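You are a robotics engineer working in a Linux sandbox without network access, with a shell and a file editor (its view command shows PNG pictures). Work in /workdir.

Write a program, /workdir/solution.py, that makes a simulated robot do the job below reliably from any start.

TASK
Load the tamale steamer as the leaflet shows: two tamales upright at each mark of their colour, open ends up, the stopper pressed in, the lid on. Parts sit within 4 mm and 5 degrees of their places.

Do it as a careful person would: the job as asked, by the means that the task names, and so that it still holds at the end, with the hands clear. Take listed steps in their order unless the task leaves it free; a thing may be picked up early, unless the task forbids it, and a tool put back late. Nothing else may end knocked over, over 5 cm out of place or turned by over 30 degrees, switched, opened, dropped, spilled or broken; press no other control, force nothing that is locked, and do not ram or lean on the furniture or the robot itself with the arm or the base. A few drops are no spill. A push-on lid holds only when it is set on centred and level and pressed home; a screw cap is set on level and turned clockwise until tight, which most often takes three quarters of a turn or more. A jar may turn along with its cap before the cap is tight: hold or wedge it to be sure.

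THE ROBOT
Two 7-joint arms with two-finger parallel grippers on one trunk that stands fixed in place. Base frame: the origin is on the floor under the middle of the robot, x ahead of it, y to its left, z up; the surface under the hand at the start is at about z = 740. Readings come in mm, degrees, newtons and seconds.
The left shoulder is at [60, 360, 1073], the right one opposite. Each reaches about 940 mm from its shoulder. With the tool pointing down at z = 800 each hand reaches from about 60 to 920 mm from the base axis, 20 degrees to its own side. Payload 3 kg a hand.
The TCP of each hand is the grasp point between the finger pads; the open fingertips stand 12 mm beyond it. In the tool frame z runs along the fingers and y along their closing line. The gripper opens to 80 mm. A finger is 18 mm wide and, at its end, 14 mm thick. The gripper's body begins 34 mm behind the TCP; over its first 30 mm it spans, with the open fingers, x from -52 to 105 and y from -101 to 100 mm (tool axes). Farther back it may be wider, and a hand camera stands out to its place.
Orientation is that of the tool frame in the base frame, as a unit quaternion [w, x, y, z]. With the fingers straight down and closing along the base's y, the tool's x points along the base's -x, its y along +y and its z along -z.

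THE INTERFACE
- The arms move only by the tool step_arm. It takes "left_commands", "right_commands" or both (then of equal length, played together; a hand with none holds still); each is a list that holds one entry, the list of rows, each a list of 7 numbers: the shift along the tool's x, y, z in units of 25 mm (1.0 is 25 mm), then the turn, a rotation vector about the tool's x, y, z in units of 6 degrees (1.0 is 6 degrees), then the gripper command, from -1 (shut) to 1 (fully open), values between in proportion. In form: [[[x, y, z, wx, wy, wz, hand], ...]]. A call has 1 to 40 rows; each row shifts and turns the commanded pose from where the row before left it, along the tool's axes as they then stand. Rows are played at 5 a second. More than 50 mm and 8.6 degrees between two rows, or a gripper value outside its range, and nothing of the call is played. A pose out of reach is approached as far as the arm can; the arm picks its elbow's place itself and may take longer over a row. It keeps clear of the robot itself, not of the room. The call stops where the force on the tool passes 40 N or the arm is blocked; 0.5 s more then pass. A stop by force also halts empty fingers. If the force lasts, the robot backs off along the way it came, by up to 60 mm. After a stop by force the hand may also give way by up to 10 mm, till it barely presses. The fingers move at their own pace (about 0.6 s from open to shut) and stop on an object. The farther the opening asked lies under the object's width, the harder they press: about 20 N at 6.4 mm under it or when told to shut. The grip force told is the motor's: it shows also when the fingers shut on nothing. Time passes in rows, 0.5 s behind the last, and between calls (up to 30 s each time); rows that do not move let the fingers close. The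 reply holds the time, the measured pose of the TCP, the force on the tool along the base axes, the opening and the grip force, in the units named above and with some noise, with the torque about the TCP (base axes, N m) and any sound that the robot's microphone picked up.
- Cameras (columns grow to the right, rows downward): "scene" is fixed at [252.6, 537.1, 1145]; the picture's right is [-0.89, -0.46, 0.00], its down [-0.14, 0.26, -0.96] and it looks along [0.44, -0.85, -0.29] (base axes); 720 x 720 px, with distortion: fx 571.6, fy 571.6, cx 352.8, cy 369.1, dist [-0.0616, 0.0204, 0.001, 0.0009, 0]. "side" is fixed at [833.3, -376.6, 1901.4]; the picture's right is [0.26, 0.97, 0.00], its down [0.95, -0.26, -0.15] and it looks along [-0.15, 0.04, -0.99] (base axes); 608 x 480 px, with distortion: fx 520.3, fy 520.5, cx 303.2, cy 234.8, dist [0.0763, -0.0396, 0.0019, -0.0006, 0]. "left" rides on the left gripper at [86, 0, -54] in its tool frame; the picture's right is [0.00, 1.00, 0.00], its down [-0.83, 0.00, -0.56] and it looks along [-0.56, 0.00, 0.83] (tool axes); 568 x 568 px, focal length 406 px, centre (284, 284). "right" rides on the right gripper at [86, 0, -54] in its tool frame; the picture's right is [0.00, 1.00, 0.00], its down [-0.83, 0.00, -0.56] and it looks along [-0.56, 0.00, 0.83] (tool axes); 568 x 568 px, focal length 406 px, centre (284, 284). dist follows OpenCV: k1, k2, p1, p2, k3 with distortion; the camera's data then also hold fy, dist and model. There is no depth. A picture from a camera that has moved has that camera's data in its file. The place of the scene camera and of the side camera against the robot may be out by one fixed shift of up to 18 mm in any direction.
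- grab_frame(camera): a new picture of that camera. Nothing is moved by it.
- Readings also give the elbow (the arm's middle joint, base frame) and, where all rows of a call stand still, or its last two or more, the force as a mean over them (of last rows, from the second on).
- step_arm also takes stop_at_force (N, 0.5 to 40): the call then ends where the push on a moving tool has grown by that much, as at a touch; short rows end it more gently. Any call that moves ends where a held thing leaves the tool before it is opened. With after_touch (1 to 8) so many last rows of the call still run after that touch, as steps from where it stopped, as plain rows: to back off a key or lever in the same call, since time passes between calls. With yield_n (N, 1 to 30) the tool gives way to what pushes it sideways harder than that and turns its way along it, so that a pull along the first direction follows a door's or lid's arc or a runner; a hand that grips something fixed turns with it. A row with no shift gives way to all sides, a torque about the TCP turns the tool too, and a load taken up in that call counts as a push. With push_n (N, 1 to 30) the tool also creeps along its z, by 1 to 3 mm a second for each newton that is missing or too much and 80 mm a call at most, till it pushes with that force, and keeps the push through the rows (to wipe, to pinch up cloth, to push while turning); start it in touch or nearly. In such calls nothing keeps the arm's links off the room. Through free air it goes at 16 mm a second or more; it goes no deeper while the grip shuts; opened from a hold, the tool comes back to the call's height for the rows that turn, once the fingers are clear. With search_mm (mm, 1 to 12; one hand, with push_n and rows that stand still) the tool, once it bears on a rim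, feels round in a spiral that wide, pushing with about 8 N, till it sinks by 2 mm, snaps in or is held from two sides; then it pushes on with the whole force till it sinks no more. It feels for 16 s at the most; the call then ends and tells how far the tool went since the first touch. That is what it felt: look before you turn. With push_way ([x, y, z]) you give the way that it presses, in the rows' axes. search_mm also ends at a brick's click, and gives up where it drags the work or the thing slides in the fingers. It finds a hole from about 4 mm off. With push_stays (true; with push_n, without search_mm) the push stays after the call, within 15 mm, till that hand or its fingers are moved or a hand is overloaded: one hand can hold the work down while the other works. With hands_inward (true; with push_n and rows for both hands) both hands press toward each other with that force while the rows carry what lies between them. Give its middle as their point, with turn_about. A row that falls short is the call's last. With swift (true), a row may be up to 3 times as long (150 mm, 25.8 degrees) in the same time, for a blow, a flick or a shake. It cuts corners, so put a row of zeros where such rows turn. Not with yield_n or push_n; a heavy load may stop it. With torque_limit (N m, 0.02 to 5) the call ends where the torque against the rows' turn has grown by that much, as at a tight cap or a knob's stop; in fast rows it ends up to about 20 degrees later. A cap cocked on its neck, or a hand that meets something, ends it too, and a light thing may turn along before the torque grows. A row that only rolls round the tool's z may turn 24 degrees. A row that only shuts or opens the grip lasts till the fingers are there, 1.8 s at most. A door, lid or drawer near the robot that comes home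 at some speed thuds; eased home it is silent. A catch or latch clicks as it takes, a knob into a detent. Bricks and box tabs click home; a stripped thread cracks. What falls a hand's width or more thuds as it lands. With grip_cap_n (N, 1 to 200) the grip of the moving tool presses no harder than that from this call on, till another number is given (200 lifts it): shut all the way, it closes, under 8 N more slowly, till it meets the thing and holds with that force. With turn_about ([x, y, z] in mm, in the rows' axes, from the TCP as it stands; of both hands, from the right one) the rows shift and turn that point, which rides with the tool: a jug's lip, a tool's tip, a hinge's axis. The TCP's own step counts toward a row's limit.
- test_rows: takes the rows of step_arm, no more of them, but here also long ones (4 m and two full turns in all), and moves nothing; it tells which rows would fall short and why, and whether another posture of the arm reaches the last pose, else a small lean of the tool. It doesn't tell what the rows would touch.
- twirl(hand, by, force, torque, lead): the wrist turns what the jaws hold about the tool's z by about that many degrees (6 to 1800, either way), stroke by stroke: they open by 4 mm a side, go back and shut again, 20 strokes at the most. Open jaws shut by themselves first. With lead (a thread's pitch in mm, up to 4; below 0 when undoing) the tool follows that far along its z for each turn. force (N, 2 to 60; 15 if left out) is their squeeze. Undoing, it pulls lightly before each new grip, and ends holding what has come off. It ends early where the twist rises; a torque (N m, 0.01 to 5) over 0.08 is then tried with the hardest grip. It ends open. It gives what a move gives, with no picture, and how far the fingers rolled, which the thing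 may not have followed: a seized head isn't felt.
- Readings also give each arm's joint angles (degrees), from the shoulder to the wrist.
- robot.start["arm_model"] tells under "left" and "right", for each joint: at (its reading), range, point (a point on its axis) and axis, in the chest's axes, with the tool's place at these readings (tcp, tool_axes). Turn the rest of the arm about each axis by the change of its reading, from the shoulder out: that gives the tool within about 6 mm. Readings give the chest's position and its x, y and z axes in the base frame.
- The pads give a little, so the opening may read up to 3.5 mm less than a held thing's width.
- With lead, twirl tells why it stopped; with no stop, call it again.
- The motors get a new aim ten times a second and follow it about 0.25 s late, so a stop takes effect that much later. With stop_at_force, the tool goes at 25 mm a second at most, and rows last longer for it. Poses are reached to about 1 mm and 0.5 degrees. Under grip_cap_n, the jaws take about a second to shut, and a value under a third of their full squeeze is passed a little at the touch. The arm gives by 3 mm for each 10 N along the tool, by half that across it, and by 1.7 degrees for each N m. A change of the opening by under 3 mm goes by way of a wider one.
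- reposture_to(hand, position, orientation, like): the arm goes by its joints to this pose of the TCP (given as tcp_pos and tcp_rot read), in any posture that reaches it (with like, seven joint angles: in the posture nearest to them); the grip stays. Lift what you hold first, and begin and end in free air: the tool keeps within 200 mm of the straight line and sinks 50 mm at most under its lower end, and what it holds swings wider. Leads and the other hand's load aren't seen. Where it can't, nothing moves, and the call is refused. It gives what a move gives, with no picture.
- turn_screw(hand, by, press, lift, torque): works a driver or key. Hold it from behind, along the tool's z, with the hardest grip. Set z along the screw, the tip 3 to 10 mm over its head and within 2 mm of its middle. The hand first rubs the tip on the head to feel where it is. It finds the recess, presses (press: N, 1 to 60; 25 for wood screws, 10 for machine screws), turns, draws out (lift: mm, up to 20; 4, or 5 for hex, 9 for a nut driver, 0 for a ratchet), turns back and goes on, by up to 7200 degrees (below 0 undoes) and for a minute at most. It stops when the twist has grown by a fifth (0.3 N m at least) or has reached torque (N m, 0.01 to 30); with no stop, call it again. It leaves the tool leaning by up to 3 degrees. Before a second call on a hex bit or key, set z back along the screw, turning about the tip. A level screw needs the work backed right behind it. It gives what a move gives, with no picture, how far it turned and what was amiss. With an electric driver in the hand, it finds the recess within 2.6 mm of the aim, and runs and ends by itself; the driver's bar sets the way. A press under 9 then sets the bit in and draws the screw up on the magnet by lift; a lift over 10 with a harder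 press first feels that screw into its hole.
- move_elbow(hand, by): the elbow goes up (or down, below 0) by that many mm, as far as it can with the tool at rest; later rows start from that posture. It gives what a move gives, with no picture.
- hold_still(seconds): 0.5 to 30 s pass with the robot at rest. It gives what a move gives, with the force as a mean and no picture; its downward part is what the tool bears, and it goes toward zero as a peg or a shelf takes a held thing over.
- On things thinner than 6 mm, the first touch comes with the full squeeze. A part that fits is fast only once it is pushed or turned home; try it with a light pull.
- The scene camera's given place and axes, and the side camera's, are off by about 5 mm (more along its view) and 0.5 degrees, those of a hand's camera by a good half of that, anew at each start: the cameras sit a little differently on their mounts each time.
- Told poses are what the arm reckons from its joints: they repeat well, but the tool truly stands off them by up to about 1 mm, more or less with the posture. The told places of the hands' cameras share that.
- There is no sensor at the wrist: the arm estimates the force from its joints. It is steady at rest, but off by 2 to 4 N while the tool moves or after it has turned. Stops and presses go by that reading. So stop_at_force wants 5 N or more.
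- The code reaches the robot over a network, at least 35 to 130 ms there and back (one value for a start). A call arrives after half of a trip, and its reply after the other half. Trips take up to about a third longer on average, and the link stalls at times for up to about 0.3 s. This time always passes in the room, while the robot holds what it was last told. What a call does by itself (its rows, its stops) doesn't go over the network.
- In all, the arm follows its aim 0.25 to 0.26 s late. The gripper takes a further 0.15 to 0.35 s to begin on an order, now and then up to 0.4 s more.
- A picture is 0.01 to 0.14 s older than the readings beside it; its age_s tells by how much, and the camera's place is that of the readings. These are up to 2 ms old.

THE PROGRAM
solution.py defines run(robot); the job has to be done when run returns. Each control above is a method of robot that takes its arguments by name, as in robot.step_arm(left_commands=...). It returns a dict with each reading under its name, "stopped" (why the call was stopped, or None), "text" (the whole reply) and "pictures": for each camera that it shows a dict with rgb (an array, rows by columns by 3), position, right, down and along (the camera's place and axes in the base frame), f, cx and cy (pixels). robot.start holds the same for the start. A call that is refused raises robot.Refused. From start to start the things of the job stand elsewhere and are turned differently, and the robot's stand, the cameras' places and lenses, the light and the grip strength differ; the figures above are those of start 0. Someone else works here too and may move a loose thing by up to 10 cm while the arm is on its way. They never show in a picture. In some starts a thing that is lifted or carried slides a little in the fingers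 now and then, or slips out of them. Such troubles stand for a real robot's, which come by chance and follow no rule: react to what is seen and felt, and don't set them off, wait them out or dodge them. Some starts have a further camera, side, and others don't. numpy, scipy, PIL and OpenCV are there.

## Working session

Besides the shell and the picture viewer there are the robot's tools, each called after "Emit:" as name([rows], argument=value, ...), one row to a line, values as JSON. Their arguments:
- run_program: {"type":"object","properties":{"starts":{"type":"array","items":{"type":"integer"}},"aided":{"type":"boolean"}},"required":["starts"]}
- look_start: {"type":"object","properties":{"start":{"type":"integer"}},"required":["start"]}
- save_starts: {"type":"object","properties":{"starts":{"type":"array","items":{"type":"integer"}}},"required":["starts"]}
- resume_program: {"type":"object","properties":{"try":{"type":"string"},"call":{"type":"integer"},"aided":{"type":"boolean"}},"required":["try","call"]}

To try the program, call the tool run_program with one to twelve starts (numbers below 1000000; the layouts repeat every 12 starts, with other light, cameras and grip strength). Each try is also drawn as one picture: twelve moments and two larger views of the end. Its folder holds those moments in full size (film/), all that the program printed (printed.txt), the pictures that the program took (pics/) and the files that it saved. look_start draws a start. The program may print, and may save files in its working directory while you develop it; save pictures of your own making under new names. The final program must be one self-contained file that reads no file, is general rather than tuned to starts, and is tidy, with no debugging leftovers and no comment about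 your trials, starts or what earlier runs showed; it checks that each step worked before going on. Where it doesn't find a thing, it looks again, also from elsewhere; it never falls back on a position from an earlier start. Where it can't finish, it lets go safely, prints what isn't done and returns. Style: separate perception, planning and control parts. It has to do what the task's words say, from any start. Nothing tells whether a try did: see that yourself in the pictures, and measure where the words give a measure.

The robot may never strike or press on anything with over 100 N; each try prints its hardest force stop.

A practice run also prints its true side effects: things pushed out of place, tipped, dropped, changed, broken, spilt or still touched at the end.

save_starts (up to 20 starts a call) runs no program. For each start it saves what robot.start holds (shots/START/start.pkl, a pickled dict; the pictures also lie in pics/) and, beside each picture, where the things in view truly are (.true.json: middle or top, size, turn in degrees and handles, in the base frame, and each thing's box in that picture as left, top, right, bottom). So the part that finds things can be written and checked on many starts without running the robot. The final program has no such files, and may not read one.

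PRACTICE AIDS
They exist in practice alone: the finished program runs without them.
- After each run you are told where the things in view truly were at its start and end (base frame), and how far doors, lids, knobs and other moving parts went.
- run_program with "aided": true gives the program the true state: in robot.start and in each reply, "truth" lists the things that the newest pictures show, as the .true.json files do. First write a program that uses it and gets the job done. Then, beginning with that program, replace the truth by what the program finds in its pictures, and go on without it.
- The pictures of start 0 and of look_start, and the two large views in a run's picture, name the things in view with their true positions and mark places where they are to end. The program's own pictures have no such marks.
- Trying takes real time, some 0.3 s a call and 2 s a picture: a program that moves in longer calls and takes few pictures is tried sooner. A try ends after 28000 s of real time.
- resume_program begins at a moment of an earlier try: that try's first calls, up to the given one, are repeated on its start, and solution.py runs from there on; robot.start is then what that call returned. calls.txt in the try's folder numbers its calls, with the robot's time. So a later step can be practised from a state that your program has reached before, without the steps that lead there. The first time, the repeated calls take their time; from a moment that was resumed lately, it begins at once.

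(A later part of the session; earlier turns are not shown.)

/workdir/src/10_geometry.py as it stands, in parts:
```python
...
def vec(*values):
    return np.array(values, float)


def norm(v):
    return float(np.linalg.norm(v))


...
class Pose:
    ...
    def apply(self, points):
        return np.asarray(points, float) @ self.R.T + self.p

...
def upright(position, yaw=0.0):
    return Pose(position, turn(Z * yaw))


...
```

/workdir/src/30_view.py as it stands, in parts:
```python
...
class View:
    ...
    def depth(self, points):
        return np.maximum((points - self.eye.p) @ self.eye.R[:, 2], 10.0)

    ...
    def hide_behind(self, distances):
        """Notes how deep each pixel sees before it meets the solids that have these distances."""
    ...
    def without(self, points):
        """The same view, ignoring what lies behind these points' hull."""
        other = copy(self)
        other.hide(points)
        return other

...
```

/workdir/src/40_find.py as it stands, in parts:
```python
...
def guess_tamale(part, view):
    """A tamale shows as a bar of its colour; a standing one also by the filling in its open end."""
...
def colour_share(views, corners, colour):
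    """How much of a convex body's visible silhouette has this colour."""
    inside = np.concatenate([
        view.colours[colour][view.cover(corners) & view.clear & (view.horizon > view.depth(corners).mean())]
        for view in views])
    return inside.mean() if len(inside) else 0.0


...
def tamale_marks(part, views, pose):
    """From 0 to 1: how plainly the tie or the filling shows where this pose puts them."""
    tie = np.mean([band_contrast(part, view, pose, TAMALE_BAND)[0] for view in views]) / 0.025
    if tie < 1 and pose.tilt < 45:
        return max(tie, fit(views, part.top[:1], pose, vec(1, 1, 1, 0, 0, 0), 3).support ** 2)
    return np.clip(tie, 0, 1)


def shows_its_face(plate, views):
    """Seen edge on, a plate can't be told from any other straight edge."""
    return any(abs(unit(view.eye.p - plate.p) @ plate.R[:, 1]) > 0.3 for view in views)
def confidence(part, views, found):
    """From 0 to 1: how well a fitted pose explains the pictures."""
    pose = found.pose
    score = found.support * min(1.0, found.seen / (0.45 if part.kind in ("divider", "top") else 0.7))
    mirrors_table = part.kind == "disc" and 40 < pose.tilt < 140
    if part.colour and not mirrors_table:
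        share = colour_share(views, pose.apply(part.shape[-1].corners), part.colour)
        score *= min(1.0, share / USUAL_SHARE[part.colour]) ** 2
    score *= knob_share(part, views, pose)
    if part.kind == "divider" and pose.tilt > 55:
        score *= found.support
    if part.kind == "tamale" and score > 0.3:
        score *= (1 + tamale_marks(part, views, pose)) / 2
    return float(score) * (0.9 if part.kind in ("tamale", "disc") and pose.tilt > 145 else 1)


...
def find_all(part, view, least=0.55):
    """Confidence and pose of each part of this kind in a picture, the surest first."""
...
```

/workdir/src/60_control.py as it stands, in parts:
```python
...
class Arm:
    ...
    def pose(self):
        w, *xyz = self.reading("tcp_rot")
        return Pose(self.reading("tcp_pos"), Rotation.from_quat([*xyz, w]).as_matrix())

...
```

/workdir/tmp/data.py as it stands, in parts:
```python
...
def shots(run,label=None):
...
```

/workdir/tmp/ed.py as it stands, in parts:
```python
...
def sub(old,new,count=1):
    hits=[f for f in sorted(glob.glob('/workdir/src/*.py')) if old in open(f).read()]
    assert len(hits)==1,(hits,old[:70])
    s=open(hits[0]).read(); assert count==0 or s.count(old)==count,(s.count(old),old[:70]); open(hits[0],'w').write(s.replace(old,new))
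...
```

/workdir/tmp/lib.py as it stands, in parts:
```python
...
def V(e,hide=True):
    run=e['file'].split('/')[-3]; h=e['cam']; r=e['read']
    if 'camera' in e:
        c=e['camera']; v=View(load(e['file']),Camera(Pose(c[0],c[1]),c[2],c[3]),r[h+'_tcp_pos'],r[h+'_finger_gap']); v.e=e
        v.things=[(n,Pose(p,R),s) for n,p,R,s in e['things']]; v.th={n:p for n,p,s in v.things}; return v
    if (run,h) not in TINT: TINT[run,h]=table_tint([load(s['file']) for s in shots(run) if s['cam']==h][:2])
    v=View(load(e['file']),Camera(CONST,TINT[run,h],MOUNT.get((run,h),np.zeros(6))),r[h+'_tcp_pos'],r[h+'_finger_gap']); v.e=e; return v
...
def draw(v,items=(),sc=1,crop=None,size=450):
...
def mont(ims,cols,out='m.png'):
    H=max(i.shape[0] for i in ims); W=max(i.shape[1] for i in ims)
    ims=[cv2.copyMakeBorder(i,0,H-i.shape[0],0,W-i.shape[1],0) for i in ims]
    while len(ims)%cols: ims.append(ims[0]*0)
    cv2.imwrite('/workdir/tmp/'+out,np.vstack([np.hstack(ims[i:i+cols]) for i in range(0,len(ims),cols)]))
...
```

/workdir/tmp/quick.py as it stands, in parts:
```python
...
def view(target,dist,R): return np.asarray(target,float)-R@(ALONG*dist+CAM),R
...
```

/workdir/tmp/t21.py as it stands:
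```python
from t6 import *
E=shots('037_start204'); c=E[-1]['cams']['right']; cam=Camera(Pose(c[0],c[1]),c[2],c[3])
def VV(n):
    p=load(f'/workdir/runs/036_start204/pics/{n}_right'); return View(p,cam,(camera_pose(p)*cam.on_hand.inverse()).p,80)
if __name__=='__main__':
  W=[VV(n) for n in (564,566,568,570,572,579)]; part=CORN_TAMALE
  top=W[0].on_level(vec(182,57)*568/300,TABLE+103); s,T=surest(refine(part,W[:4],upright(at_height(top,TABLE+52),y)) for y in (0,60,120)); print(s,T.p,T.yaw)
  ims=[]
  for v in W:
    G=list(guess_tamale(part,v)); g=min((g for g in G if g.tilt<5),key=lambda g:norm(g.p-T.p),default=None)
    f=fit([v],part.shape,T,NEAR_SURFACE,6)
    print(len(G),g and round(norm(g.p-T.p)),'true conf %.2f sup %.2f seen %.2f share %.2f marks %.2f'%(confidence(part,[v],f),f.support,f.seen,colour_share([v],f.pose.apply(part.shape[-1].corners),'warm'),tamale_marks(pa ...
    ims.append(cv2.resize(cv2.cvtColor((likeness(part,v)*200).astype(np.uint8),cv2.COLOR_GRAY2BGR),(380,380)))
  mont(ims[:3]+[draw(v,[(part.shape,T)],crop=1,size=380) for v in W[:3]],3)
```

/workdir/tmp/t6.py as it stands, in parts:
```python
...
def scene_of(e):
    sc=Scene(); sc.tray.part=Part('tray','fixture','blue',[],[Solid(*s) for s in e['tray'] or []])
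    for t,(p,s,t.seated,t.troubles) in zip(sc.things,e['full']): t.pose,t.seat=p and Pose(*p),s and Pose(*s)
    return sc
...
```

```bash
cd /workdir; cat src/70_job.py | head -c 29500
```

```text
# ======================================================================================
# Looking
# ======================================================================================

SURE = {"stopper": 0.75, "disc": 0.7, "tamale": 0.66, "divider": 0.66}
VIEW_DISTANCE = {"stopper": 200, "disc": 310, "tamale": 220, "divider": 270}
# How a held part may shift and turn between the pads, in the hand's axes.
SLIDE, SLIDE_ALONG = vec(5, 1, 5, 1, 6, 1), vec(0, 1, 5, 1, 0, 0)

# How a seated part is looked for, how much of its outline must show, and how high it may seem.
Check = namedtuple("Check", "spread reach support height")
CHECKS = {"stopper": Check(vec(3, 3, 5, 0, 0, 0), 14, 0.5, 4), "disc": Check(vec(5, 5, 8, 5, 5, 0), 10, 0.55, 11),
          "divider": Check(vec(3, 3, 3, 0, 0, 3), 6, 0.55, 4), "tamale": Check(vec(5, 5, 0, 0, 0, 6), 9, 0.69, 4)}
# How far a part may sit from its place, in mm and degrees; the first tries must do better.
TOLERANCE = vec(4, 5)


class Lookout:
    """Points the hand cameras at the things and keeps their poses up to date."""

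    def __init__(self, scene, arms):
        self.scene, self.arms, self.pot = scene, arms, scene.pot
        self.marks, self.pot_in_doubt = {}, False

    def look(self, side, hand, for_loose_parts=False):
        self.arms[OTHER[side]].park()
        view = self.arms[side].look(hand)
        if for_loose_parts and self.pot.pose:
            view.hide_behind(self.scene.distances_from_steamer)
        return view

    def survey(self):
        scene = self.scene
        self.find_dividers()
        views = [self.look("right", hand) for hand in SEARCH_POSES["right"][:3]]
        self.pot.pose = find_pot(views[1]) or self.search(self.pot)
        scene.tray.part, scene.tray.pose = find_tray(views[0]) or (None, None)
        scene.leaflet.pose = scene.tray.pose and leaflet_behind(scene.tray, self.pot)
        for thing in scene.tamales:
            thing.pose = self.pick_out(thing, views[0])
        for thing in (scene.stopper, scene.rack, scene.lid):
            thing.pose = self.pick_out(thing, views[2]) or self.pick_out(thing, views[1])
        self.calibrate()

    def find_dividers(self):
        wide, narrow = self.scene.wide, self.scene.narrow
        self.arms["left"].park()
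        for hand in SEARCH_POSES["left"]:
            view = self.look("left", hand)
            for thing in (narrow, wide):
                thing.pose = thing.pose or self.pick_out(thing, view)
            if narrow.pose and wide.pose:
                middle = at_height((narrow.pose.p + wide.pose.p) / 2, TABLE)
                self.scene.holder.pose = upright(middle, narrow.pose.yaw)
                return

    def calibrate(self):
        """Views of the empty pot from several sides fix its place and the right camera's mount."""
        above = at_height(self.pot.pose.p, 1025)
        views = [self.look("right", Pose(above - heading(yaw) * back, tool_axes(yaw)))
                 for yaw, back in ((160, 20), (80, 20), (0, 50))]
        found = fit(views, POT.shape + POT_FILLER + POT_FLOOR, self.pot.pose,
                    vec(30, 30, 2, 0, 0, 30), 12, calibrate=True)
        if found.support < 0.6:
            raise Trouble("the pot's outline doesn't match the pictures")
        right = self.arms["right"]
        self.pot.pose, right.camera = found.pose, right.camera._replace(mount=views[0].mount)
        self.marks = dict(zip((GREEN_TAMALE.name, CORN_TAMALE.name), read_marks(views, found.pose)))

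    def pick_out(self, thing, view):
        """The thing's pose in a picture, leaving aside others of its kind that are known."""
        if thing is self.pot:
            return find_pot(view, thing.pose)
        if thing.part.name not in view.finds:
            view.finds[thing.part.name] = find_all(thing.part, view, SURE[thing.part.kind])
        twins = [twin.pose.p for twin in self.scene.twins(thing) if twin.pose]
        poses = [pose for _, pose in view.finds[thing.part.name]
                 if self.scene.could_be(thing, pose) and all(apart(pose.p, twin) > 25 for twin in twins)]
        if thing.pose and twins:
            poses.sort(key=lambda pose: apart(pose.p, thing.pose.p))
        return poses[0] if poses else None

    def search(self, thing):
        """Looks over the table for a thing, beginning where it was last seen."""
        for side in nearer_hand_first(thing):
            hands = SEARCH_POSES[side]
            for hand in sorted(hands, key=lambda h: apart(h.p, thing.pose.p)) if thing.pose else hands:
                found = self.pick_out(thing, self.look(side, hand, thing is not self.pot))
                if found:
                    return found
        raise Trouble(f"the {thing.part.name} is nowhere to be seen")

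    def search_round(self, thing):
        """Looks from three sides round the place where a part was last seen; it may lie askew."""
        views = []
        for yaw in (60, -20, 140):
            views.append(self.close_view(thing, around(yaw, 20), 100))
            self.follow_neighbours(thing, views[-1], 220)
            if found := self.pick_out(thing, views[-1]):
                return found
        score, pose = self.make_out_askew(thing, views, 200)
        return pose if score > SURE[thing.part.kind] - 0.1 else None

    def make_out_askew(self, thing, views, radius):
        """Confidence and pose of a part that rests on the table or on other things, at any angle."""
        part, distances = thing.part, partial(self.scene.distances, ignore=thing, hollow=True)
        finds, guesses = [], guess_any_pose(part, views, thing.pose.p, radius, distances)
        if part.top and self.scene.over_pot(thing.pose, radius):
            finds += find_in_pot(part, views, self.pot.pose, distances)
            guesses += guess_any_pose(part, views, self.pot.pose.p, 80, distances, plain_likeness)
        finds += [refine(part, views, guess, spread=ANY_POSE) for guess in guesses]
        if part.kind == "divider":
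            finds = [find for find in finds if shows_its_face(find[1], views)]
        return surest(find for find in finds if self.scene.could_rest(thing, find[1]))

    def make_out(self, thing, views, pose):
        """Confidence and pose of a part near a pose, leaving that level only for good reason."""
        deep = thing.part.top and self.scene.over_pot(pose) and pose.tilt < 40 and pose.p[2] < TABLE + 100
        part = as_seen_in_pot(thing.part) if deep else thing.part
        if deep and pose.tilt < 5:
            pose = upright(at_height(pose.p, TABLE + TAMALE_SEAT[2]), pose.yaw)
        as_before = refine(part, views, pose)
        free = refine(part, views, as_before[1], 5, ANY_POSE)
        askew = abs(wrap(pose.tilt, 90)) > 2
        return free if len(views) > 1 and free[0] > as_before[0] + (0 if askew else 0.08) else as_before

    def close_view(self, thing, yaws, farther=0):
        """A picture of the place where a thing is thought to be, by a hand that gets there."""
        levels = (130, 190) if self.scene.over_pot(thing.pose, 15) else (15, 52)
        target = at_height(thing.pose.p, TABLE + np.clip(thing.pose.p[2] - TABLE, *levels))
        for side in nearer_hand_first(thing):
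            distance = VIEW_DISTANCE[thing.part.kind] + farther * (levels[0] < 100)
            if hand := self.arms[side].planner.viewpoint(thing, target, distance, yaws):
                return self.look(side, hand, True)
        raise Trouble("neither hand gets a view of it")

    def locate(self, thing):
        """Takes close looks at a part from two sides, following it if it has moved."""
        sure, last_known = SURE[thing.part.kind], thing.pose
        for attempt in range(4):
            expected = thing.pose = thing.pose or self.search(thing)
            first, second = viewing_yaws(thing)
            view = self.close_view(thing, around(first, 30)[:7])
            score, pose = self.make_out(thing, [view], expected)
            pose = pose if score > sure - 0.15 * (attempt > 0) else self.pick_out(thing, view)
            thing.pose = pose or expected
            if pose and apart(pose.p, expected.p) > 40 and attempt == 0:
                continue
            if pose:
                yaws = [yaw for yaw in around(second, 30) if abs(wrap(yaw - hand_yaw(view.hand))) > 35]
                views = [self.close_view(thing, yaws), view]
                score, pose = self.make_out(thing, views, pose)
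                if score < sure:
                    score, pose = surest([(score, pose), self.make_out_askew(thing, views, 60)])
                if score > sure - 0.08:
                    thing.pose = pose
                    self.follow_neighbours(thing, views[0], 130)
                    return views
            thing.pose, last_known = last_known or thing.pose, None
            thing.pose = self.search_round(thing) or self.search(thing)
        raise Trouble("it can't be made out")

    def follow_neighbours(self, thing, view, radius):
        """Updates the loose parts round a thing that aren't seen where they were."""
        for other in self.scene.parts:
            if other is thing or other.seated or not other.pose or apart(other.pose.p, thing.pose.p) > radius:
                continue
            there = fit([view], other.part.shape, other.pose, ON_SURFACE / 15, 4)
            if there.seen > 0.8 and there.support < 0.5:
                other.pose = self.pick_out(other, view) or other.pose

    def look_into_pot(self):
        """A picture from straight above the pot; notes if it or a tamale in it has shifted."""
        distance = 425 if self.arms["right"].thing else 355
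        for _ in range(3):
            view = self.look("right", aim_camera(self.pot.pose.p, distance, tool_axes(120, -30), 4.3))
            before, seen = self.pot.pose, find_pot(view, self.pot.pose)
            self.pot.pose = seen or self.search(self.pot)
            for thing in self.scene.parts:
                if thing.seated:
                    thing.pose = self.pot.pose * before.inverse() * thing.pose
            if seen and apart(seen.p, before.p) < 15:
                self.pot_in_doubt = False
                for tamale in self.scene.tamales:
                    if tamale.seated:
                        self.judge(tamale, view)
                return view
        raise Trouble("the pot can't be made out")

    def confirm_pot(self, view, shape, support, spread=vec(3, 3, 1, 0, 0, 0)):
        """The pot's pose as this picture has it, which must agree with what is known."""
        found = fit([view], shape, self.pot.pose, spread, 10)
        if found.support < support or norm(found.pose.p - self.pot.pose.p) > 5.5:
            self.pot_in_doubt = True
            raise Trouble("the pot isn't where it was")
        return found.pose

    def view_from_the_side(self):
        """The left camera's picture of what hangs over the pot, registered on the pot's rim."""
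        target, right = self.pot.pose.p + Z * (POT_HEIGHT + 45), self.arms["right"]
        view = self.arms["left"].look(aim_camera(target, 340, tool_axes(-68, 44), 3))
        view.eye += self.pot.pose.p - self.confirm_pot(view, POT.shape, 0.3, vec(5, 5, 5, 0, 0, 0)).p
        view.hide_hand(right.pose, right.gap)
        return view

    def measure_grip(self, arm, views, least=0.45, spread=SLIDE):
        """Finds how the held thing really sits in the fingers, between which it may have swung."""
        swings = range(-48, 49, 8) if spread[4] else [0]
        found = best_fit(fit(views, arm.thing.part.shape, arm.pose.turned(Y * swing) * arm.grip,
                             spread, reach, arm.pose) for swing, reach in [*product(swings, [9]), (0, 24)])
        if found.support < least:
            raise Trouble(f"the {arm.thing.part.name} can't be made out in the hand")
        arm.thing.pose, arm.grip = found.pose, arm.pose.inverse() * found.pose

    def inspect(self, thing):
        """Looks whether a part is in its place."""
        seat = self.scene.seat_of(thing)
        if thing.part is STOPPER:
            view = self.look("right", seat * Pose((-45, 0, 56), tool_axes(0, 35)))
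        elif thing.part is LID:
            view = self.look("right", aim_camera(seat.p, 290, tool_axes(60), 8))
        else:
            view = self.look_into_pot()
        return self.judge(thing, view)

    def judge(self, thing, view):
        """Notes whether a part is in its place; tells whether it shows there or close by."""
        seat, check = self.scene.seat_of(thing), CHECKS[thing.part.kind]
        guesses = [seat] + [seat + shift for shift in ring(5.0, count=6) if thing.part.kind == "tamale"]
        found = best_fit(fit([view], thing.part.top or thing.part.shape, guess, check.spread, check.reach)
                         for guess in guesses)
        shows = found.support * knob_share(thing.part, [view], found.pose) > check.support
        tolerance = TOLERANCE if thing.seated or thing.troubles > 4 else TOLERANCE - 0.7
        thing.seated = thing.snapped or (shows and found.pose.p[2] - seat.p[2] < check.height
                                         and alike(found.pose.at_height(seat.p[2]), seat, *tolerance))
        if shows:
            thing.pose = found.pose
        return shows


# ======================================================================================
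# The job
# ======================================================================================

MOST_TROUBLES, MOST_MOVES = 9, 30


class Job:
    """The leaflet's steps, each checked by sight and repeated if it went wrong."""

    def __init__(self, robot):
        self.mishaps, self.scene, readings = (Trouble, robot.Refused), Scene(), dict(robot.start)
        self.arms = {side: Arm(robot, side, readings, self.scene) for side in OTHER}
        self.left, self.right = self.arms["left"], self.arms["right"]
        self.planners = {side: arm.planner for side, arm in self.arms.items()}
        self.lookout = Lookout(self.scene, self.arms)

    def survey(self):
        for _ in range(3):
            try:
                self.lookout.survey()
                return True
            except self.mishaps as trouble:
                print(f"Looking round: {trouble}.")
                self.make_safe()
        return False

    def load_all(self):
        while (thing := self.scene.next_part()) and thing.troubles < MOST_TROUBLES and thing.moves < MOST_MOVES:
            try:
                thing.moves += 1
                self.load(thing)
            except self.mishaps as trouble:
                print(f"Loading the {thing.part.name}: {trouble}.")
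                thing.troubles += 1
                self.make_safe(keep_divider=thing.troubles % 3 > 0)

    def load(self, thing):
        """Brings a part one move nearer to its place, or into it."""
        thing.seat = thing.seat or self.free_seat(thing)
        if thing not in (self.left.thing, self.right.thing):
            self.take(thing)
        if self.left.thing:
            self.hand_over()
        if self.right.thing:
            if self.lookout.pot_in_doubt:
                self.lookout.look_into_pot()
            {"stopper": self.press_in, "tamale": self.stand_in_pot}.get(thing.part.kind, self.lower_into_pot)()
            self.lookout.inspect(thing)
            if not thing.seated:
                raise Trouble("it doesn't sit in its place")

    def free_seat(self, thing):
        taken = [twin.seat.p for twin in self.scene.twins(thing) if twin.seat]
        return next(seat for seat in tamale_seats(self.lookout.marks[thing.part.name])
                    if all(apart(seat.p, other) > 1 for other in taken))

    def make_safe(self, keep_divider=False):
        """Sets down what the hands hold and takes them clear."""
        for arm, _ in product((self.left, self.right), range(2)):
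            with suppress(*self.mishaps):
                in_pot = self.scene.over_pot(arm.pose)
                if arm.thing is None and arm.opening == 0:
                    arm.release(4 if in_pot else 16)
                with suppress(FellShort):
                    arm.rise(np.clip(1050 - arm.pose.p[2], 0, None if in_pot else 50), stride=12)
                if arm.thing and not (keep_divider and arm.thing.part.kind == "divider"):
                    self.set_down(arm, nearest_rest(arm.thing.pose))
                arm.park()

    # ---- Getting a part into the hand --------------------------------------------------

    def take(self, thing):
        """Grips a part and keeps it if it is ready for loading; else sets it down more handily."""
        scene, lookout = self.scene, self.lookout
        if self.right.twisted():
            self.right.park()
        stands_near_seat = False
        if thing.moves > 1 and scene.over_pot(thing.pose, 95):
            lookout.pot_in_doubt = True
            with suppress(Trouble):
                stands_near_seat = lookout.inspect(thing) and thing.part.kind == "tamale"
            if thing.seated:
                return
        if not stands_near_seat:
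            lookout.locate(thing)
        from_pot = scene.over_pot(thing.pose, 10)
        if lookout.pot_in_doubt and not from_pot:
            lookout.look_into_pot()
        move, grasp = choose_move(self.planners, thing)
        if move is None:
            (self.take_out_neighbour if scene.over_pot(thing.pose) else self.drag)(thing)
            return
        self.pick(self.arms[move.side], thing, grasp)
        lookout.pot_in_doubt = from_pot
        if move.tilt is not READY:
            self.set_down(self.arms[move.side], move.tilt)
        elif thing.part.kind != "divider" and (from_pot or scene.amiss(thing)):
            self.set_down(self.arms[move.side], 0)

    def reach_down(self, arm, grasp):
        """Brings the fingers down to a grasp, feeling for anything in their way."""
        self.arms[OTHER[arm.side]].park()
        arm.opening = grasp.opening
        arm.travel(grasp.hand + Z * 45)
        if arm.feel(grasp.hand, 8) > 3:
            raise Trouble("the fingers met something on their way down")
        arm.settle(grasp.hand)
        if grasp.probe:
            arm.feel(grasp.hand - Z * grasp.probe, 6, stride=1)

    def pick(self, arm, thing, grasp):
        arm.planner.failed.append(grasp.hand)
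        self.reach_down(arm, grasp)
        arm.close_on(thing, grasp.widths)
        arm.planner.failed.clear()
        hemmed_in = self.scene.over_pot(thing.pose) or thing.part.kind == "divider"
        arm.rise(max(50, 1020 - arm.pose.p[2]) if hemmed_in else 50, stride=15)

    def set_down(self, arm, tilt):
        """Rests the held thing on a free spot of the table, its axis at the given tilt if it can."""
        tried = []
        for hand in choose_resting_places(self.planners, arm.side, arm.thing, arm.grip, tilt):
            if any(apart(hand.p, spot) < 70 for spot in tried):
                continue
            arm.travel(hand + Z * 35)
            if arm.feel(hand + Z * 8, 7) < 5 or len(tried) == 2:
                arm.feel(hand - Z * 8, 5, stride=2)
                arm.release(12 if arm.thing.part.kind == "divider" else 30)
                arm.withdraw(45)
                return
            tried.append(hand.p)
            arm.rise(50)
        raise Trouble("there is no room to set it down")

    def take_out_neighbour(self, thing):
        """Makes room for the fingers beside a thing in the pot."""
        for other in self.scene.tamales_beside(thing):
            if grasp := choose_move(self.planners, other)[1]:
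                other.seated = False
                self.pick(self.right, other, grasp)
                self.set_down(self.right, 0)
                return
        raise Trouble("it lies in the pot where no hand can grip it")

    def drag(self, thing):
        """Draws a thing that no hand can grip into the open, with shut fingertips on its top."""
        side, grasp, shift = choose_drag(self.planners, self.scene, thing)
        if side is None:
            raise Trouble("it lies where no hand can grip it")
        arm = self.arms[side]
        self.reach_down(arm, grasp)
        stroke = np.concatenate([arm.pose.R.T @ unit(shift) * 4, np.zeros(3)])
        arm.play([STILL] * 5 + [stroke] * round(norm(shift) / 4 + 1), push_n=8,
                 push_way=(-arm.pose.R[2]).tolist())
        arm.withdraw(35)

    def hand_over(self):
        """The left hand presents a part, and the right hand takes it as loading needs it."""
        left, right, thing = self.left, self.right, self.left.thing
        grasp = self.present_disc() if thing.part.kind == "disc" else self.present_divider()
        hand, right.opening = grasp.hand, grasp.opening
        right.move(*right.planner.line(right.pose, hand * Pose((60, 0, -35))), hand * Pose(Z * -25))
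        if right.feel(hand, 8) > 3:
            raise Trouble("the fingers met its edge")
        right.settle(hand)
        right.close_on(thing, grasp.widths)
        by_its_edges = left.gap > 10
        left.release(14 if by_its_edges else 30)
        left.move(left.pose - unit(left.pose.R[:, 2] * vec(1, 1, by_its_edges)) * 90, stride=25)

    def present_divider(self):
        """Holds out a divider with its top edge free; returns the grasp for the right hand."""
        left, right = self.left, self.right
        left.grip = max((left.grip, left.grip.turned(Z * 180)), key=lambda grip: grip.R[2] @ (X - Y))
        by_its_end = left.gap < PLATE_WIDTHS[1]
        meeting, grip = END_HANDOVER if by_its_end else FLAT_HANDOVER
        left.travel(meeting * left.grip.inverse(), rest=2)
        if by_its_end:
            view = right.look(aim_camera(meeting.apply(X * 25), 280, tool_axes(meeting.yaw + 108, 20)))
            view.hide_hand(left.pose, left.gap)
            self.lookout.measure_grip(left, [view], 0.6)
        return Grasp(left.thing.pose * grip, 30, PLATE_WIDTHS)

    def present_disc(self):
        """Holds out a rack or lid with its knob free; returns the grasp for the right hand."""
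        left, thing, facing = self.left, self.left.thing, tool_axes(90, 90)
        left.travel(DISC_HANDOVER * Pose(-left.grip.p), rest=2)
        views = [self.right.look(aim_camera(thing.pose.p, 330, tool_axes(yaw, 35))) for yaw in (115, 75)]
        self.lookout.measure_grip(left, views, 0.55, ANY_POSE)
        height, opening, widths = KNOB_GRIPS[thing.part.name]
        square = turn(np.degrees(np.cross(thing.pose.R[:, 2], facing[:, 2]))) @ facing
        return Grasp(Pose(thing.pose.apply(Z * height), square), opening, widths)

    # ---- Putting the held part in its place --------------------------------------------

    def press_in(self):
        """Sets the stopper into the filler and presses until it snaps home."""
        arm, pot = self.right, self.scene.pot.pose
        thing, outward = arm.thing, -pot.R[:, 0]
        hands = [seating_pose(pot.apply(thing.seat.p), arm.grip, pot.yaw + swing) for swing in (0, 15, -15, 28, -28)]
        hand = next((hand for hand in hands if arm.planner.model.solve(hand)), hands[0])
        arm.travel(hand + outward * 60 + Z * 45)
        arm.move(hand + outward * 8 + Z * 26, rest=2)
        view = arm.look()
        self.lookout.measure_grip(arm, [view], spread=SLIDE * vec(1, 1, 1, 0, 0, 0))
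        seat = self.lookout.confirm_pot(view, POT_FILLER, 0.5).apply(thing.seat.p)
        hand = seating_pose(seat, arm.grip, hand_yaw(hand))
        arm.move(hand + Z * 17, rest=1)
        arm.settle(hand + Z * 17)
        try:
            for force in (11, 21, 31):
                arm.feel(hand - Z * 15, force, stride=1.5)
                thing.snapped = "snap" in arm.readings["text"]
                if thing.snapped:
                    break
                arm.settle(hand.at_height(arm.pose.p[2] + 1))
        finally:
            arm.release(14)
        arm.move(hand + outward * 45 + Z * 45)

    def lower_into_pot(self):
        """Lowers the rack, a divider or the lid as far as the hand can follow, and lets go."""
        arm, thing = self.right, self.right.thing
        seat, rim = self.scene.seat_of(thing), self.scene.pot.pose.p[2] + POT_HEIGHT
        yaw = seat.yaw + 55 * (thing.part.kind == "disc")
        above = Z * (rim + 22 - seat.p[2] - thing.skin[:, 2].min())
        for _ in range(3):
            arm.travel(seating_pose(seat.p, arm.grip, yaw) + above, rest=2)
            self.lookout.measure_grip(arm, [self.lookout.view_from_the_side(), arm.look()], 0.35)
            hand = seating_pose(seat.p, arm.grip, yaw)
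            arm.move(hand + above - Z * 14, stride=8, rest=1)
            arm.settle(hand + above - Z * 14)
            if thing.part is LID:
                short = arm.feel(hand - Z * 16, 18, stride=1.5) - 16
            else:
                short = arm.feel(hand + Z * (rim + 3.5 - hand.apply(PALM)[:, 2].min()), 7, stride=4)
            if short < 3:
                arm.release(14)
                arm.rise(30, stride=8)
                arm.rise(50)
                return
            arm.move(hand + above, stride=10)
        raise Trouble("it catches on the pot")

    def stand_in_pot(self):
        """Lowers a tamale at its mark until it stands on the rack."""
        arm, place = self.right, with_finger_room(self.right.thing.seat)
        seat = self.scene.pot.pose * place
        yaw = 90 + wrap(seat.yaw - 90, 180)
        for _ in range(2):
            view = arm.look(seating_pose(seat.p, arm.grip, yaw) + Z * 145)
            self.lookout.measure_grip(arm, [view], 0.3, SLIDE_ALONG)
            view.hide(arm.thing.pose.apply(arm.thing.skin))
            hand = seating_pose(self.lookout.confirm_pot(view, POT.shape, 0.4).apply(place.p), arm.grip, yaw)
            arm.move(hand + Z * 114, stride=12, rest=1)
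            arm.settle(hand + Z * 114)
            if arm.feel(hand + Z * 8, 7) < 2:
                break
            arm.move(hand + Z * 145, stride=10)
        else:
            raise Trouble("something is in its way")
        arm.settle(hand + Z * 8)
        arm.feel(hand - Z * 5, 5, stride=1.5)
        arm.settle(hand.at_height(arm.pose.p[2] + 0.7))
        arm.release(3.6)
        arm.move(hand + Z * 34, stride=6)
        arm.rise(50)


def run(robot):
    job = Job(robot)
    if job.survey():
        job.load_all()
    job.make_safe()
    undone = [thing.part.name for thing in job.scene.parts if not thing.seated]
    print(f"Not in place: {', '.join(undone)}." if undone else "The steamer is loaded.")
```

```bash
cd /workdir/tmp; cat > t26.py <<'EOF'
from t6 import *
E=[e for e in shots('040_start218') if 305<=int(e['file'].split('/')[-1][:3])<=325]
ims=[]
part=GREEN_TAMALE
T=None
for e in E:
    for t in e['truth']:
        if 'banana' in t['name'] and norm(t['centre']-vec(607,-128,793))<15: T=upright(t['centre'],t['yaw'])
print(T.p,T.yaw)
for e in E:
    v=V(e); v.hide_behind(scene_of(e).distances_from_steamer)
    g=min((g for g in guess_tamale(part,v) if g.tilt<5),key=lambda g:norm(g.p-T.p),default=None); F=fit([v],part.shape,T,NEAR_SURFACE,6)
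    print(e['file'][-10:],e['label'],round(v.depth(T.p)),g and round(norm(g.p-T.p)),'true conf %.2f sup %.2f seen %.2f share %.2f marks %.2f'%(confidence(part,[v],F),F.support,F.seen,colour_share([v],F.pose.apply(part.shape[-1].corners),part.colour),tamale_marks(part,[v],F.pose)),[(round(s,2),round(norm(p.p-T.p)),round(p.tilt)) for s,p in find_all(part,v,.4)])
    ims.append(draw(v,[(part.shape,F.pose)],crop=1,size=260))
mont(ims[:8],4)
EOF
python3 t26.py
```

```text
Traceback (most recent call last):
  File "/workdir/tmp/t26.py", line 9, in <module>
    print(T.p,T.yaw)
          ^^^
AttributeError: 'NoneType' object has no attribute 'p'
```

View /workdir/tmp/m.png

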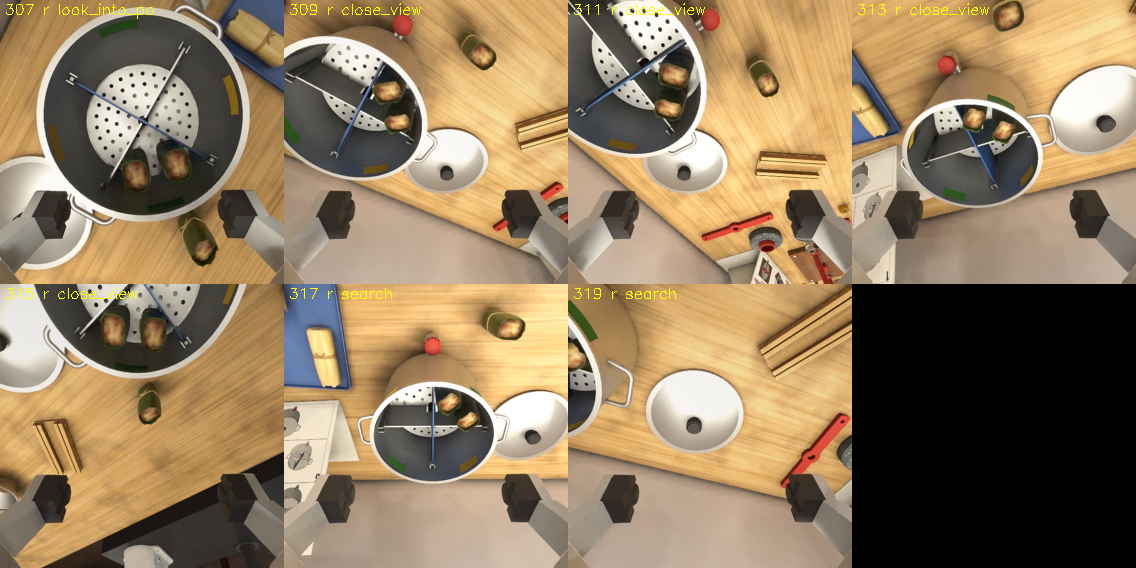

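```bash
cd /workdir/tmp; cat data.py | head -30; python3 - <<'EOF'
from t6 import *
E=shots('040_start218')
print(len(E),E[0]['file'])
for e in E:
    n=e['file'].split('/')[-1]
    if n[:2] in('30','31','32'): print(n,e['label'],[(t['name'][:6],t['centre']) for t in e['truth'] if 'banana' in t['name']])
EOF
```

```text
import pickle,glob,os,numpy as np
from geo import load
def shots(run,label=None):
    d='/workdir/runs/'+run
    L=pickle.load(open(d+'/log.pkl','rb'))
    F=[f[:-4] for f in sorted(glob.glob(d+'/pics/*.png'),key=lambda f:int(os.path.basename(f).split('_')[0])) if not os.path.basename(f).startswith('000')]
    F=F[len(F)-len(L):]
    for e,f in zip(L,F):
        assert f.endswith(e['cam']),(f,e['cam'],len(F),len(L))
        e['file']=f
    return [e for e in L if label is None or e['label'] in label.split(',')]
def tr(e,name): return [t for t in e['truth'] if name in t['name']]
if __name__=='__main__':
    import sys
    for r in sys.argv[1].split(','):
        print(' '.join(e['file']+'.png' for e in shots(r,sys.argv[2])))
121 /workdir/runs/040_start218/pics/005_left
301_right look_into_pot [('banana', [707.0, -215.0, 828.0]), ('banana', [741.0, -181.0, 828.0]), ('banana', [529.0, -574.0, 760.0]), ('banana', [653.0, -656.0, 760.0])]
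303_right close_view [('banana', [707.0, -215.0, 828.0]), ('banana', [741.0, -181.0, 828.0]), ('banana', [529.0, -574.0, 760.0]), ('banana', [653.0, -656.0, 760.0])]
305_right close_view [('banana', [707.0, -215.0, 828.0]), ('banana', [741.0, -181.0, 828.0]), ('banana', [529.0, -574.0, 760.0]), ('banana', [653.0, -656.0, 760.0])]
321_right close_view [('banana', [707.0, -215.0, 828.0]), ('banana', [741.0, -181.0, 828.0]), ('banana', [500.0, -61.0, 756.0]), ('banana', [653.0, -656.0, 760.0])]
323_right close_view [('banana', [707.0, -215.0, 828.0]), ('banana', [741.0, -181.0, 828.0]), ('banana', [500.0, -61.0, 756.0]), ('banana', [653.0, -656.0, 760.0])]
```

```bash
cd /workdir/tmp; cat show.py; python3 - <<'EOF'
from t6 import *
E=shots('040_start218')
print(E[0].keys())
for e in E:
    n=e['file'].split('/')[-1]
    if 305<=e.get('n',e.get('call',0))<=330: print(n,e['label'],[(t['centre'],t['tilt']) for t in e['truth'] if 'banana' in t['name']][2:])
EOF
```

```text
from t6 import *
run=sys.argv[1]; E=shots(run); ims=[]
for a in sys.argv[2].split(','):
    lo,hi=(a.split('-')*2)[:2]
    for e in E:
        if int(lo)<=e['n']<=int(hi):
            sc=float(sys.argv[3]) if len(sys.argv)>3 else .6
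            im=cv2.resize(V(e).rgb[...,::-1].astype(np.uint8),None,fx=sc,fy=sc,interpolation=cv2.INTER_AREA); cv2.putText(im,'%d %s %s'%(e['n'],e['cam'][0],e['label'][:12]),(4,14),0,.5,(0,255,255),1); ims.append(im)
mont(ims,int(sys.argv[4]) if len(sys.argv)>4 else 4)
dict_keys(['label', 'step', 'n', 'cams', 'cam', 'truth', 'camera', 'things', 'full', 'tray', 'read', 'file'])
352_right look_into_pot [([607.0, -129.0, 792.0], 0), ([653.0, -656.0, 760.0], 90)]
354_right close_view [([607.0, -129.0, 792.0], 0), ([653.0, -656.0, 760.0], 90)]
356_right close_view [([607.0, -129.0, 792.0], 0), ([653.0, -656.0, 760.0], 90)]
358_right close_view [([607.0, -129.0, 792.0], 0), ([653.0, -656.0, 760.0], 90)]
360_right close_view [([607.0, -129.0, 792.0], 0), ([653.0, -656.0, 760.0], 90)]
363_right search [([607.0, -129.0, 792.0], 0), ([653.0, -656.0, 760.0], 90)]
365_right search [([607.0, -129.0, 792.0], 0), ([653.0, -656.0, 760.0], 90)]
367_right search [([607.0, -129.0, 792.0], 0), ([653.0, -656.0, 760.0], 90)]
369_right close_view [([607.0, -129.0, 792.0], 0), ([653.0, -656.0, 760.0], 90)]
371_right close_view [([607.0, -129.0, 792.0], 0), ([653.0, -656.0, 760.0], 90)]
```

```bash
cd /workdir/tmp; sed -i "s/if 305<=int(e\['file'\].split('\/')\[-1\]\[:3\])<=325/if 305<=e['n']<=330/" t26.py; sed -i 's/ims\[:8\],4/ims[:10],5/' t26.py; python3 t26.py
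```

```text
[ 607. -129.  792.] 89.99999999999999
/352_right look_into_pot 321 3 true conf 0.88 sup 0.88 seen 0.97 share 0.58 marks 1.00 [(0.88, 2, 0)]
/354_right close_view 317 157 true conf 0.38 sup 0.70 seen 1.00 share 0.28 marks 0.71 []
/356_right close_view 338 3 true conf 0.56 sup 0.68 seen 1.00 share 0.34 marks 0.79 [(0.57, 2, 0)]
/358_right close_view 290 127 true conf 0.04 sup 0.47 seen 0.88 share 0.10 marks 1.00 []
/360_right close_view 383 3 true conf 0.56 sup 0.87 seen 1.00 share 0.53 marks 0.29 [(0.62, 1, 0)]
/363_right search 332 2 true conf 0.45 sup 0.71 seen 1.00 share 0.31 marks 0.57 [(0.46, 1, 0)]
/365_right search 248 136 true conf 0.00 sup 0.00 seen 0.00 share 0.00 marks 0.00 []
/367_right search 453 2 true conf 0.85 sup 0.85 seen 1.00 share 0.61 marks 1.00 [(0.85, 1, 0)]
/369_right close_view 222 2 true conf 0.92 sup 0.92 seen 1.00 share 0.57 marks 1.00 [(0.92, 1, 0), (0.43, 59, 90)]
/371_right close_view 222 2 true conf 0.66 sup 0.76 seen 1.00 share 0.44 marks 0.73 [(0.69, 2, 0)]
```

View /workdir/tmp/m.png

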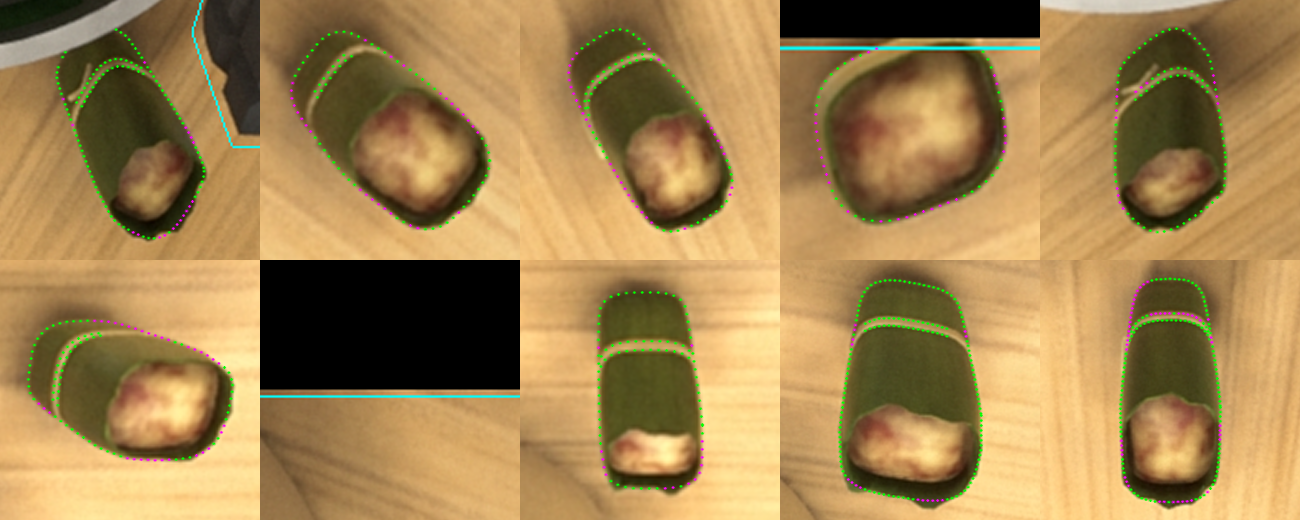

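```bash
cd /workdir/tmp; cat t23.py; cat ed.py; sed -n '/TAMALE/,$p' ../src/20_parts.py | head -70
```

```text
from t21 import *
from multiprocessing import Pool
import random
cases=[]
for d in sorted(glob.glob('../runs/0[23]*_*')):
    run=d.split('/')[-1]
    try: E=shots(run)
    except Exception: continue
    C={}
    for e in E:
        if 'full' not in e or not os.path.exists(e['file']+'.png') or not e['full'][0][0]: continue
        for t in e['truth'] or []:
            if 'tamale' in t['name'] and 'tray' not in t['name'] and (t['tilt']<5 or t['tilt']>175 or abs(t['tilt']-90)<3 and t['centre'][2]<759) and t['centre'][2]<800 and (apart(t['centre'],(500,-60))>20 or e['label']!='close_view'): C.setdefault((t['name'],round(t['tilt']/90)),[]).append((e,t))
    for c in C.values(): random.seed(1); random.shuffle(c); cases+=c[:8]
S=scene_of([e for e in shots('037_start204') if e['n']<600][-1])
def one(c):
    if isinstance(c,int): v=VV(c); p=vec(599,-177,791); tilt=0; sc=S; part=CORN_TAMALE
    else: v=V(c[0]); p=vec(*c[1]['centre']); tilt=c[1]['tilt']; sc=scene_of(c[0]); part=CORN_TAMALE if 'corn' in c[1]['name'] else GREEN_TAMALE
    v.hide_behind(sc.distances_from_steamer); Q=p+(np.outer((-50,0,50),Z) if abs(tilt-90)>9 else ring(50,count=8))
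    if v.sample(v.clear,Q).min()<1 or (v.sample(v.horizon,Q)<v.depth(Q)).any(): return
    t0=time.time(); F=find_all(part,v,.66); dt=time.time()-t0
    ok=any(norm(q.p-p)<9 and abs(q.tilt-tilt)<10 for s,q in F)
    false=0 if isinstance(c,int) else sum(all(norm(q.p-t['centre'])>25 for t in c[0]['truth']) for s,q in F)
    return (part.colour,round(tilt/90)),ok,false,dt,(c if isinstance(c,int) else (c[0]['file'][-30:],p))
if __name__=='__main__':
  with Pool(2) as p: R=[r for r in p.map(one,[564,566,568,570,572,579]+cases,1) if r]
  for k in sorted({r[0] for r in R}): A=np.array([r[1:4] for r in R if r[0]==k]); print(k,len(A),A.mean(0))
  pickle.dump([r for r in R if not r[1]],open('miss.pkl','wb'))
import glob
def sub(old,new,count=1):
    hits=[f for f in sorted(glob.glob('/workdir/src/*.py')) if old in open(f).read()]
    assert len(hits)==1,(hits,old[:70])
    s=open(hits[0]).read(); assert count==0 or s.count(old)==count,(s.count(old),old[:70]); open(hits[0],'w').write(s.replace(old,new))
def redef(name,new,indent=''):
    import re
    pat=re.compile(r'^'+indent+r'def '+name+r'\(.*?(?=^\n+(?:'+('    |' if indent else '')+r')\S|^\n*\Z)',re.S|re.M)
    hits=[f for f in sorted(glob.glob('/workdir/src/[0-8]*.py')) if pat.search(open(f).read())]
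    assert len(hits)==1,(hits,name)
    s=open(hits[0]).read(); assert len(pat.findall(s))==1,name
    open(hits[0],'w').write(pat.sub(lambda m:new.strip('\n')+'\n' if new.strip() else '',s))
GREEN_TAMALE = make_tamale("banana leaf tamale", "green", 0.65, (16.6, 13.1, 47.5), REDDER)
CORN_TAMALE = make_tamale("corn husk tamale", "warm", 0.8, (18.8, 14.6, 51), BRIGHTER)
TAMALE_BAND = -5.8

# The dividers wait side by side in a holder; the tamales lie on a tray in front of the leaflet.
HOLDER_LEVEL, HOLDER_SPACING, TRAY_RIM = 48.0, 48.0, 12.0
HOLDER_SLOT = box((-82, 82), (-6, 6), (-46, -24))
HOLDER = Part("holder", "fixture", None, [], [Solid(Z * 11, vec(80, 36, 11))])
LEAFLET = Part("leaflet", "fixture", None, [], [Solid(vec(20, -270, 150), vec(20, 270, 150))])

# Where the leaflet puts the parts, in the pot's frame.
SEATS = {STOPPER.name: Pose(FILLER_TOP + Z * 1.8), RACK.name: Pose(Z * 4),
         WIDE_DIVIDER.name: upright(Z * (RACK_TOP + 40), 90),
         NARROW_DIVIDER.name: upright(Z * (RACK_TOP + 40), 0), LID.name: Pose(Z * 151)}
TAMALE_SEAT = vec(58.2, 22.2, RACK_TOP + 52)
```

```bash
cd /workdir/tmp; sed -n '/^def make_tamale/,/^GREEN/p' ../src/20_parts.py; cp -r ../src src_bak_042; python3 - <<'EOF'
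from ed import *
sub('''    if tie < 1 and pose.tilt < 45:
        return max(tie, fit(views, part.top[:1], pose, vec(1, 1, 1, 0, 0, 0), 3).support ** 2)
    return np.clip(tie, 0, 1)
''','''    if tie < 1 and pose.tilt < 45:
        filling = fit(views, part.top[:1], pose, vec(1, 1, 1, 0, 0, 0), 3).support ** 2
        if part.colour != "warm":
            filling = max(filling, colour_share(views, pose.apply(part.top[0].corners), "warm"))
        return max(tie, filling)
    return np.clip(tie, 0, 1)
''')
sub('''        share = colour_share(views, pose.apply(part.shape[-1].corners), part.colour)
''','''        shows_filling = part.kind == "tamale" and pose.tilt < 45
        outside = [view.without(pose.apply(part.top[0].corners)) if shows_filling else view for view in views]
        share = colour_share(outside, pose.apply(part.shape[-1].corners), part.colour)
''')
EOF
python3 t26.py; sed -i "s/0\[23\]\*_\*/0[234]*_*/" t23.py; time python3 t23.py
```

```text
def make_tamale(name, colour, roundness, mouth, filling):
    """Origin in the middle, x across the broad side, z toward the open end."""
    def oval(width, depth, z):
        circle = ring(1.0, count=36)
        return np.sign(circle) * abs(circle) ** roundness * vec(width, depth, 0) + Z * z

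    husk = np.vstack([oval(17.7, 13.1, -52), oval(20.0, 15.5, -49), oval(20.3, 15.8, -35),
                      oval(20.3, 15.8, 15), oval(20.1, 15.5, 35), oval(18.7, 14.3, 50)])
    shape = [Piece(oval(20.1, 15.5, -9.2), faces=1), Piece(oval(20.1, 15.5, -2.5), faces=1),
             Piece(husk, colour=colour)]
    top = [Piece(oval(*mouth), filling), Piece(husk)]
    return Part(name, "tamale", colour, shape, [Solid(Z * 0, vec(20.5, 15.5, 52), 10)], top)


def make_divider(name, colour, half_length):
    """Origin in the middle, x along the plate, z toward its top edge."""
    plate = np.vstack([box(np.linspace(-half_length, half_length, 13), (-1, 1), (-34, 40)),
                       box((3 - half_length, half_length - 3), (-1, 1), (-40,))])
    shape = [Piece(box((-11, 11), (0,), (-41, -11)), hides=True), Piece(plate)]
    return Part(name, "divider", colour, shape, [Solid(np.zeros(3), vec(half_length, 1, 40))])


# The pot's origin is under the middle of its floor; its filler lies along -x.
POT_HEIGHT, POT_BORE, RACK_TOP, MARK_HEIGHT = 160.0, 97.2, 36.0, 145.0
FILLER_TOP = vec(-126, 0, 50)
DIAGONALS = (45, 135, 225, 315)
MARK = np.array([heading(angle) * 96.8 + Z * z for angle in (-11.9, 11.9) for z in (136.2, 153.4)])
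POT_RIM = [Piece(ring(POT_BORE, POT_HEIGHT), DARKER), Piece(ring(103.9, POT_HEIGHT))]
POT_MARKS = [Piece(MARK @ turn(Z * angle).T, -BLUER, faces=-1) for angle in DIAGONALS]
POT_FILLER = [Piece(ring(10.3) + FILLER_TOP, DARKER), Piece(ring(13.7) + FILLER_TOP, BLUER)]
POT_FLOOR = [Piece(ring(97.4, 4), BRIGHTER)]

POT = Part("pot", "pot", "steel", POT_RIM + POT_MARKS,
           [cylinder(104, 0, POT_HEIGHT, bore=POT_BORE), cylinder(14, 0, 66, FILLER_TOP[0]),
            *(Solid(vec(0, y, 140), vec(32, 15, 6)) for y in (-116, 116))])
STOPPER = Part("stopper", "stopper", "red",
               [Piece(lathe((13.3, -1.7), (13.3, 13.7)), REDDER, True),
                Piece(lathe((8.9, -14), (9.85, -11), (9.85, 0)), REDDER)],
               [cylinder(13.3, -14, 14)])
# The origins of the rack and the lid are under their middles.
RACK = Part("rack", "disc", "steel",
            [Piece(lathe((7.9, 32), (7.9, 56.4), (6.4, 57.9)), DARKER, True, side=1),
             Piece(ring(77.5), DARKER, side=-1), Piece(ring(80.5), BRIGHTER, True, side=-1),
             Piece(lathe((86.7, 30.5), (86.7, 32)))],
            [cylinder(87, 0, 32), cylinder(8, 32, 58)])
LID = Part("lid", "disc", "steel",
           [Piece(lathe((13.6, 28.6), (16.1, 40.3), (14.1, 52)), DARKER, True, side=1),
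            Piece(ring(91.8), DARKER, side=-1), Piece(ring(94.8), BRIGHTER, True, side=-1),
            Piece(ring(104.0, 8), side=-1), Piece(ring(93.6, 12), faces=1, side=1),
            Piece(ring(103.9, 12), side=1)],
           [cylinder(104, 0, 14), cylinder(70, 14, 29), cylinder(16, 29, 52)])
WIDE_DIVIDER = make_divider("wide divider", None, 96.0)
NARROW_DIVIDER = make_divider("narrow divider", "blue", 92.5)
GREEN_TAMALE = make_tamale("banana leaf tamale", "green", 0.65, (16.6, 13.1, 47.5), REDDER)
[ 607. -129.  792.] 89.99999999999999
/352_right look_into_pot 321 3 true conf 0.88 sup 0.88 seen 0.97 share 0.58 marks 1.00 [(0.88, 2, 0)]
/354_right close_view 317 157 true conf 0.68 sup 0.70 seen 1.00 share 0.28 marks 0.96 []
/356_right close_view 338 3 true conf 0.66 sup 0.68 seen 1.00 share 0.34 marks 0.95 [(0.67, 2, 0)]
/358_right close_view 290 127 true conf 0.47 sup 0.47 seen 0.88 share 0.10 marks 1.00 []
/360_right close_view 383 3 true conf 0.81 sup 0.87 seen 1.00 share 0.53 marks 0.86 [(0.81, 1, 0)]
/363_right search 332 2 true conf 0.70 sup 0.71 seen 1.00 share 0.31 marks 0.98 [(0.7, 1, 0)]
/365_right search 248 136 true conf 0.00 sup 0.00 seen 0.00 share 0.00 marks 0.00 []
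/367_right search 453 2 true conf 0.85 sup 0.85 seen 1.00 share 0.61 marks 1.00 [(0.85, 1, 0)]
/369_right close_view 222 2 true conf 0.92 sup 0.92 seen 1.00 share 0.57 marks 1.00 [(0.92, 1, 0), (0.43, 59, 90)]
/371_right close_view 222 2 true conf 0.74 sup 0.76 seen 1.00 share 0.44 marks 0.95 [(0.76, 2, 0)]
('green', 0) 38 [0.89 0.03 1.51]
('green', 1) 44 [1.   0.   1.53]
('warm', 0) 27 [0.89 0.04 2.78]
('warm', 1) 33 [0.97 0.03 2.28]
real	2m29.433s
user	4m49.945s
sys	0m2.754s
```

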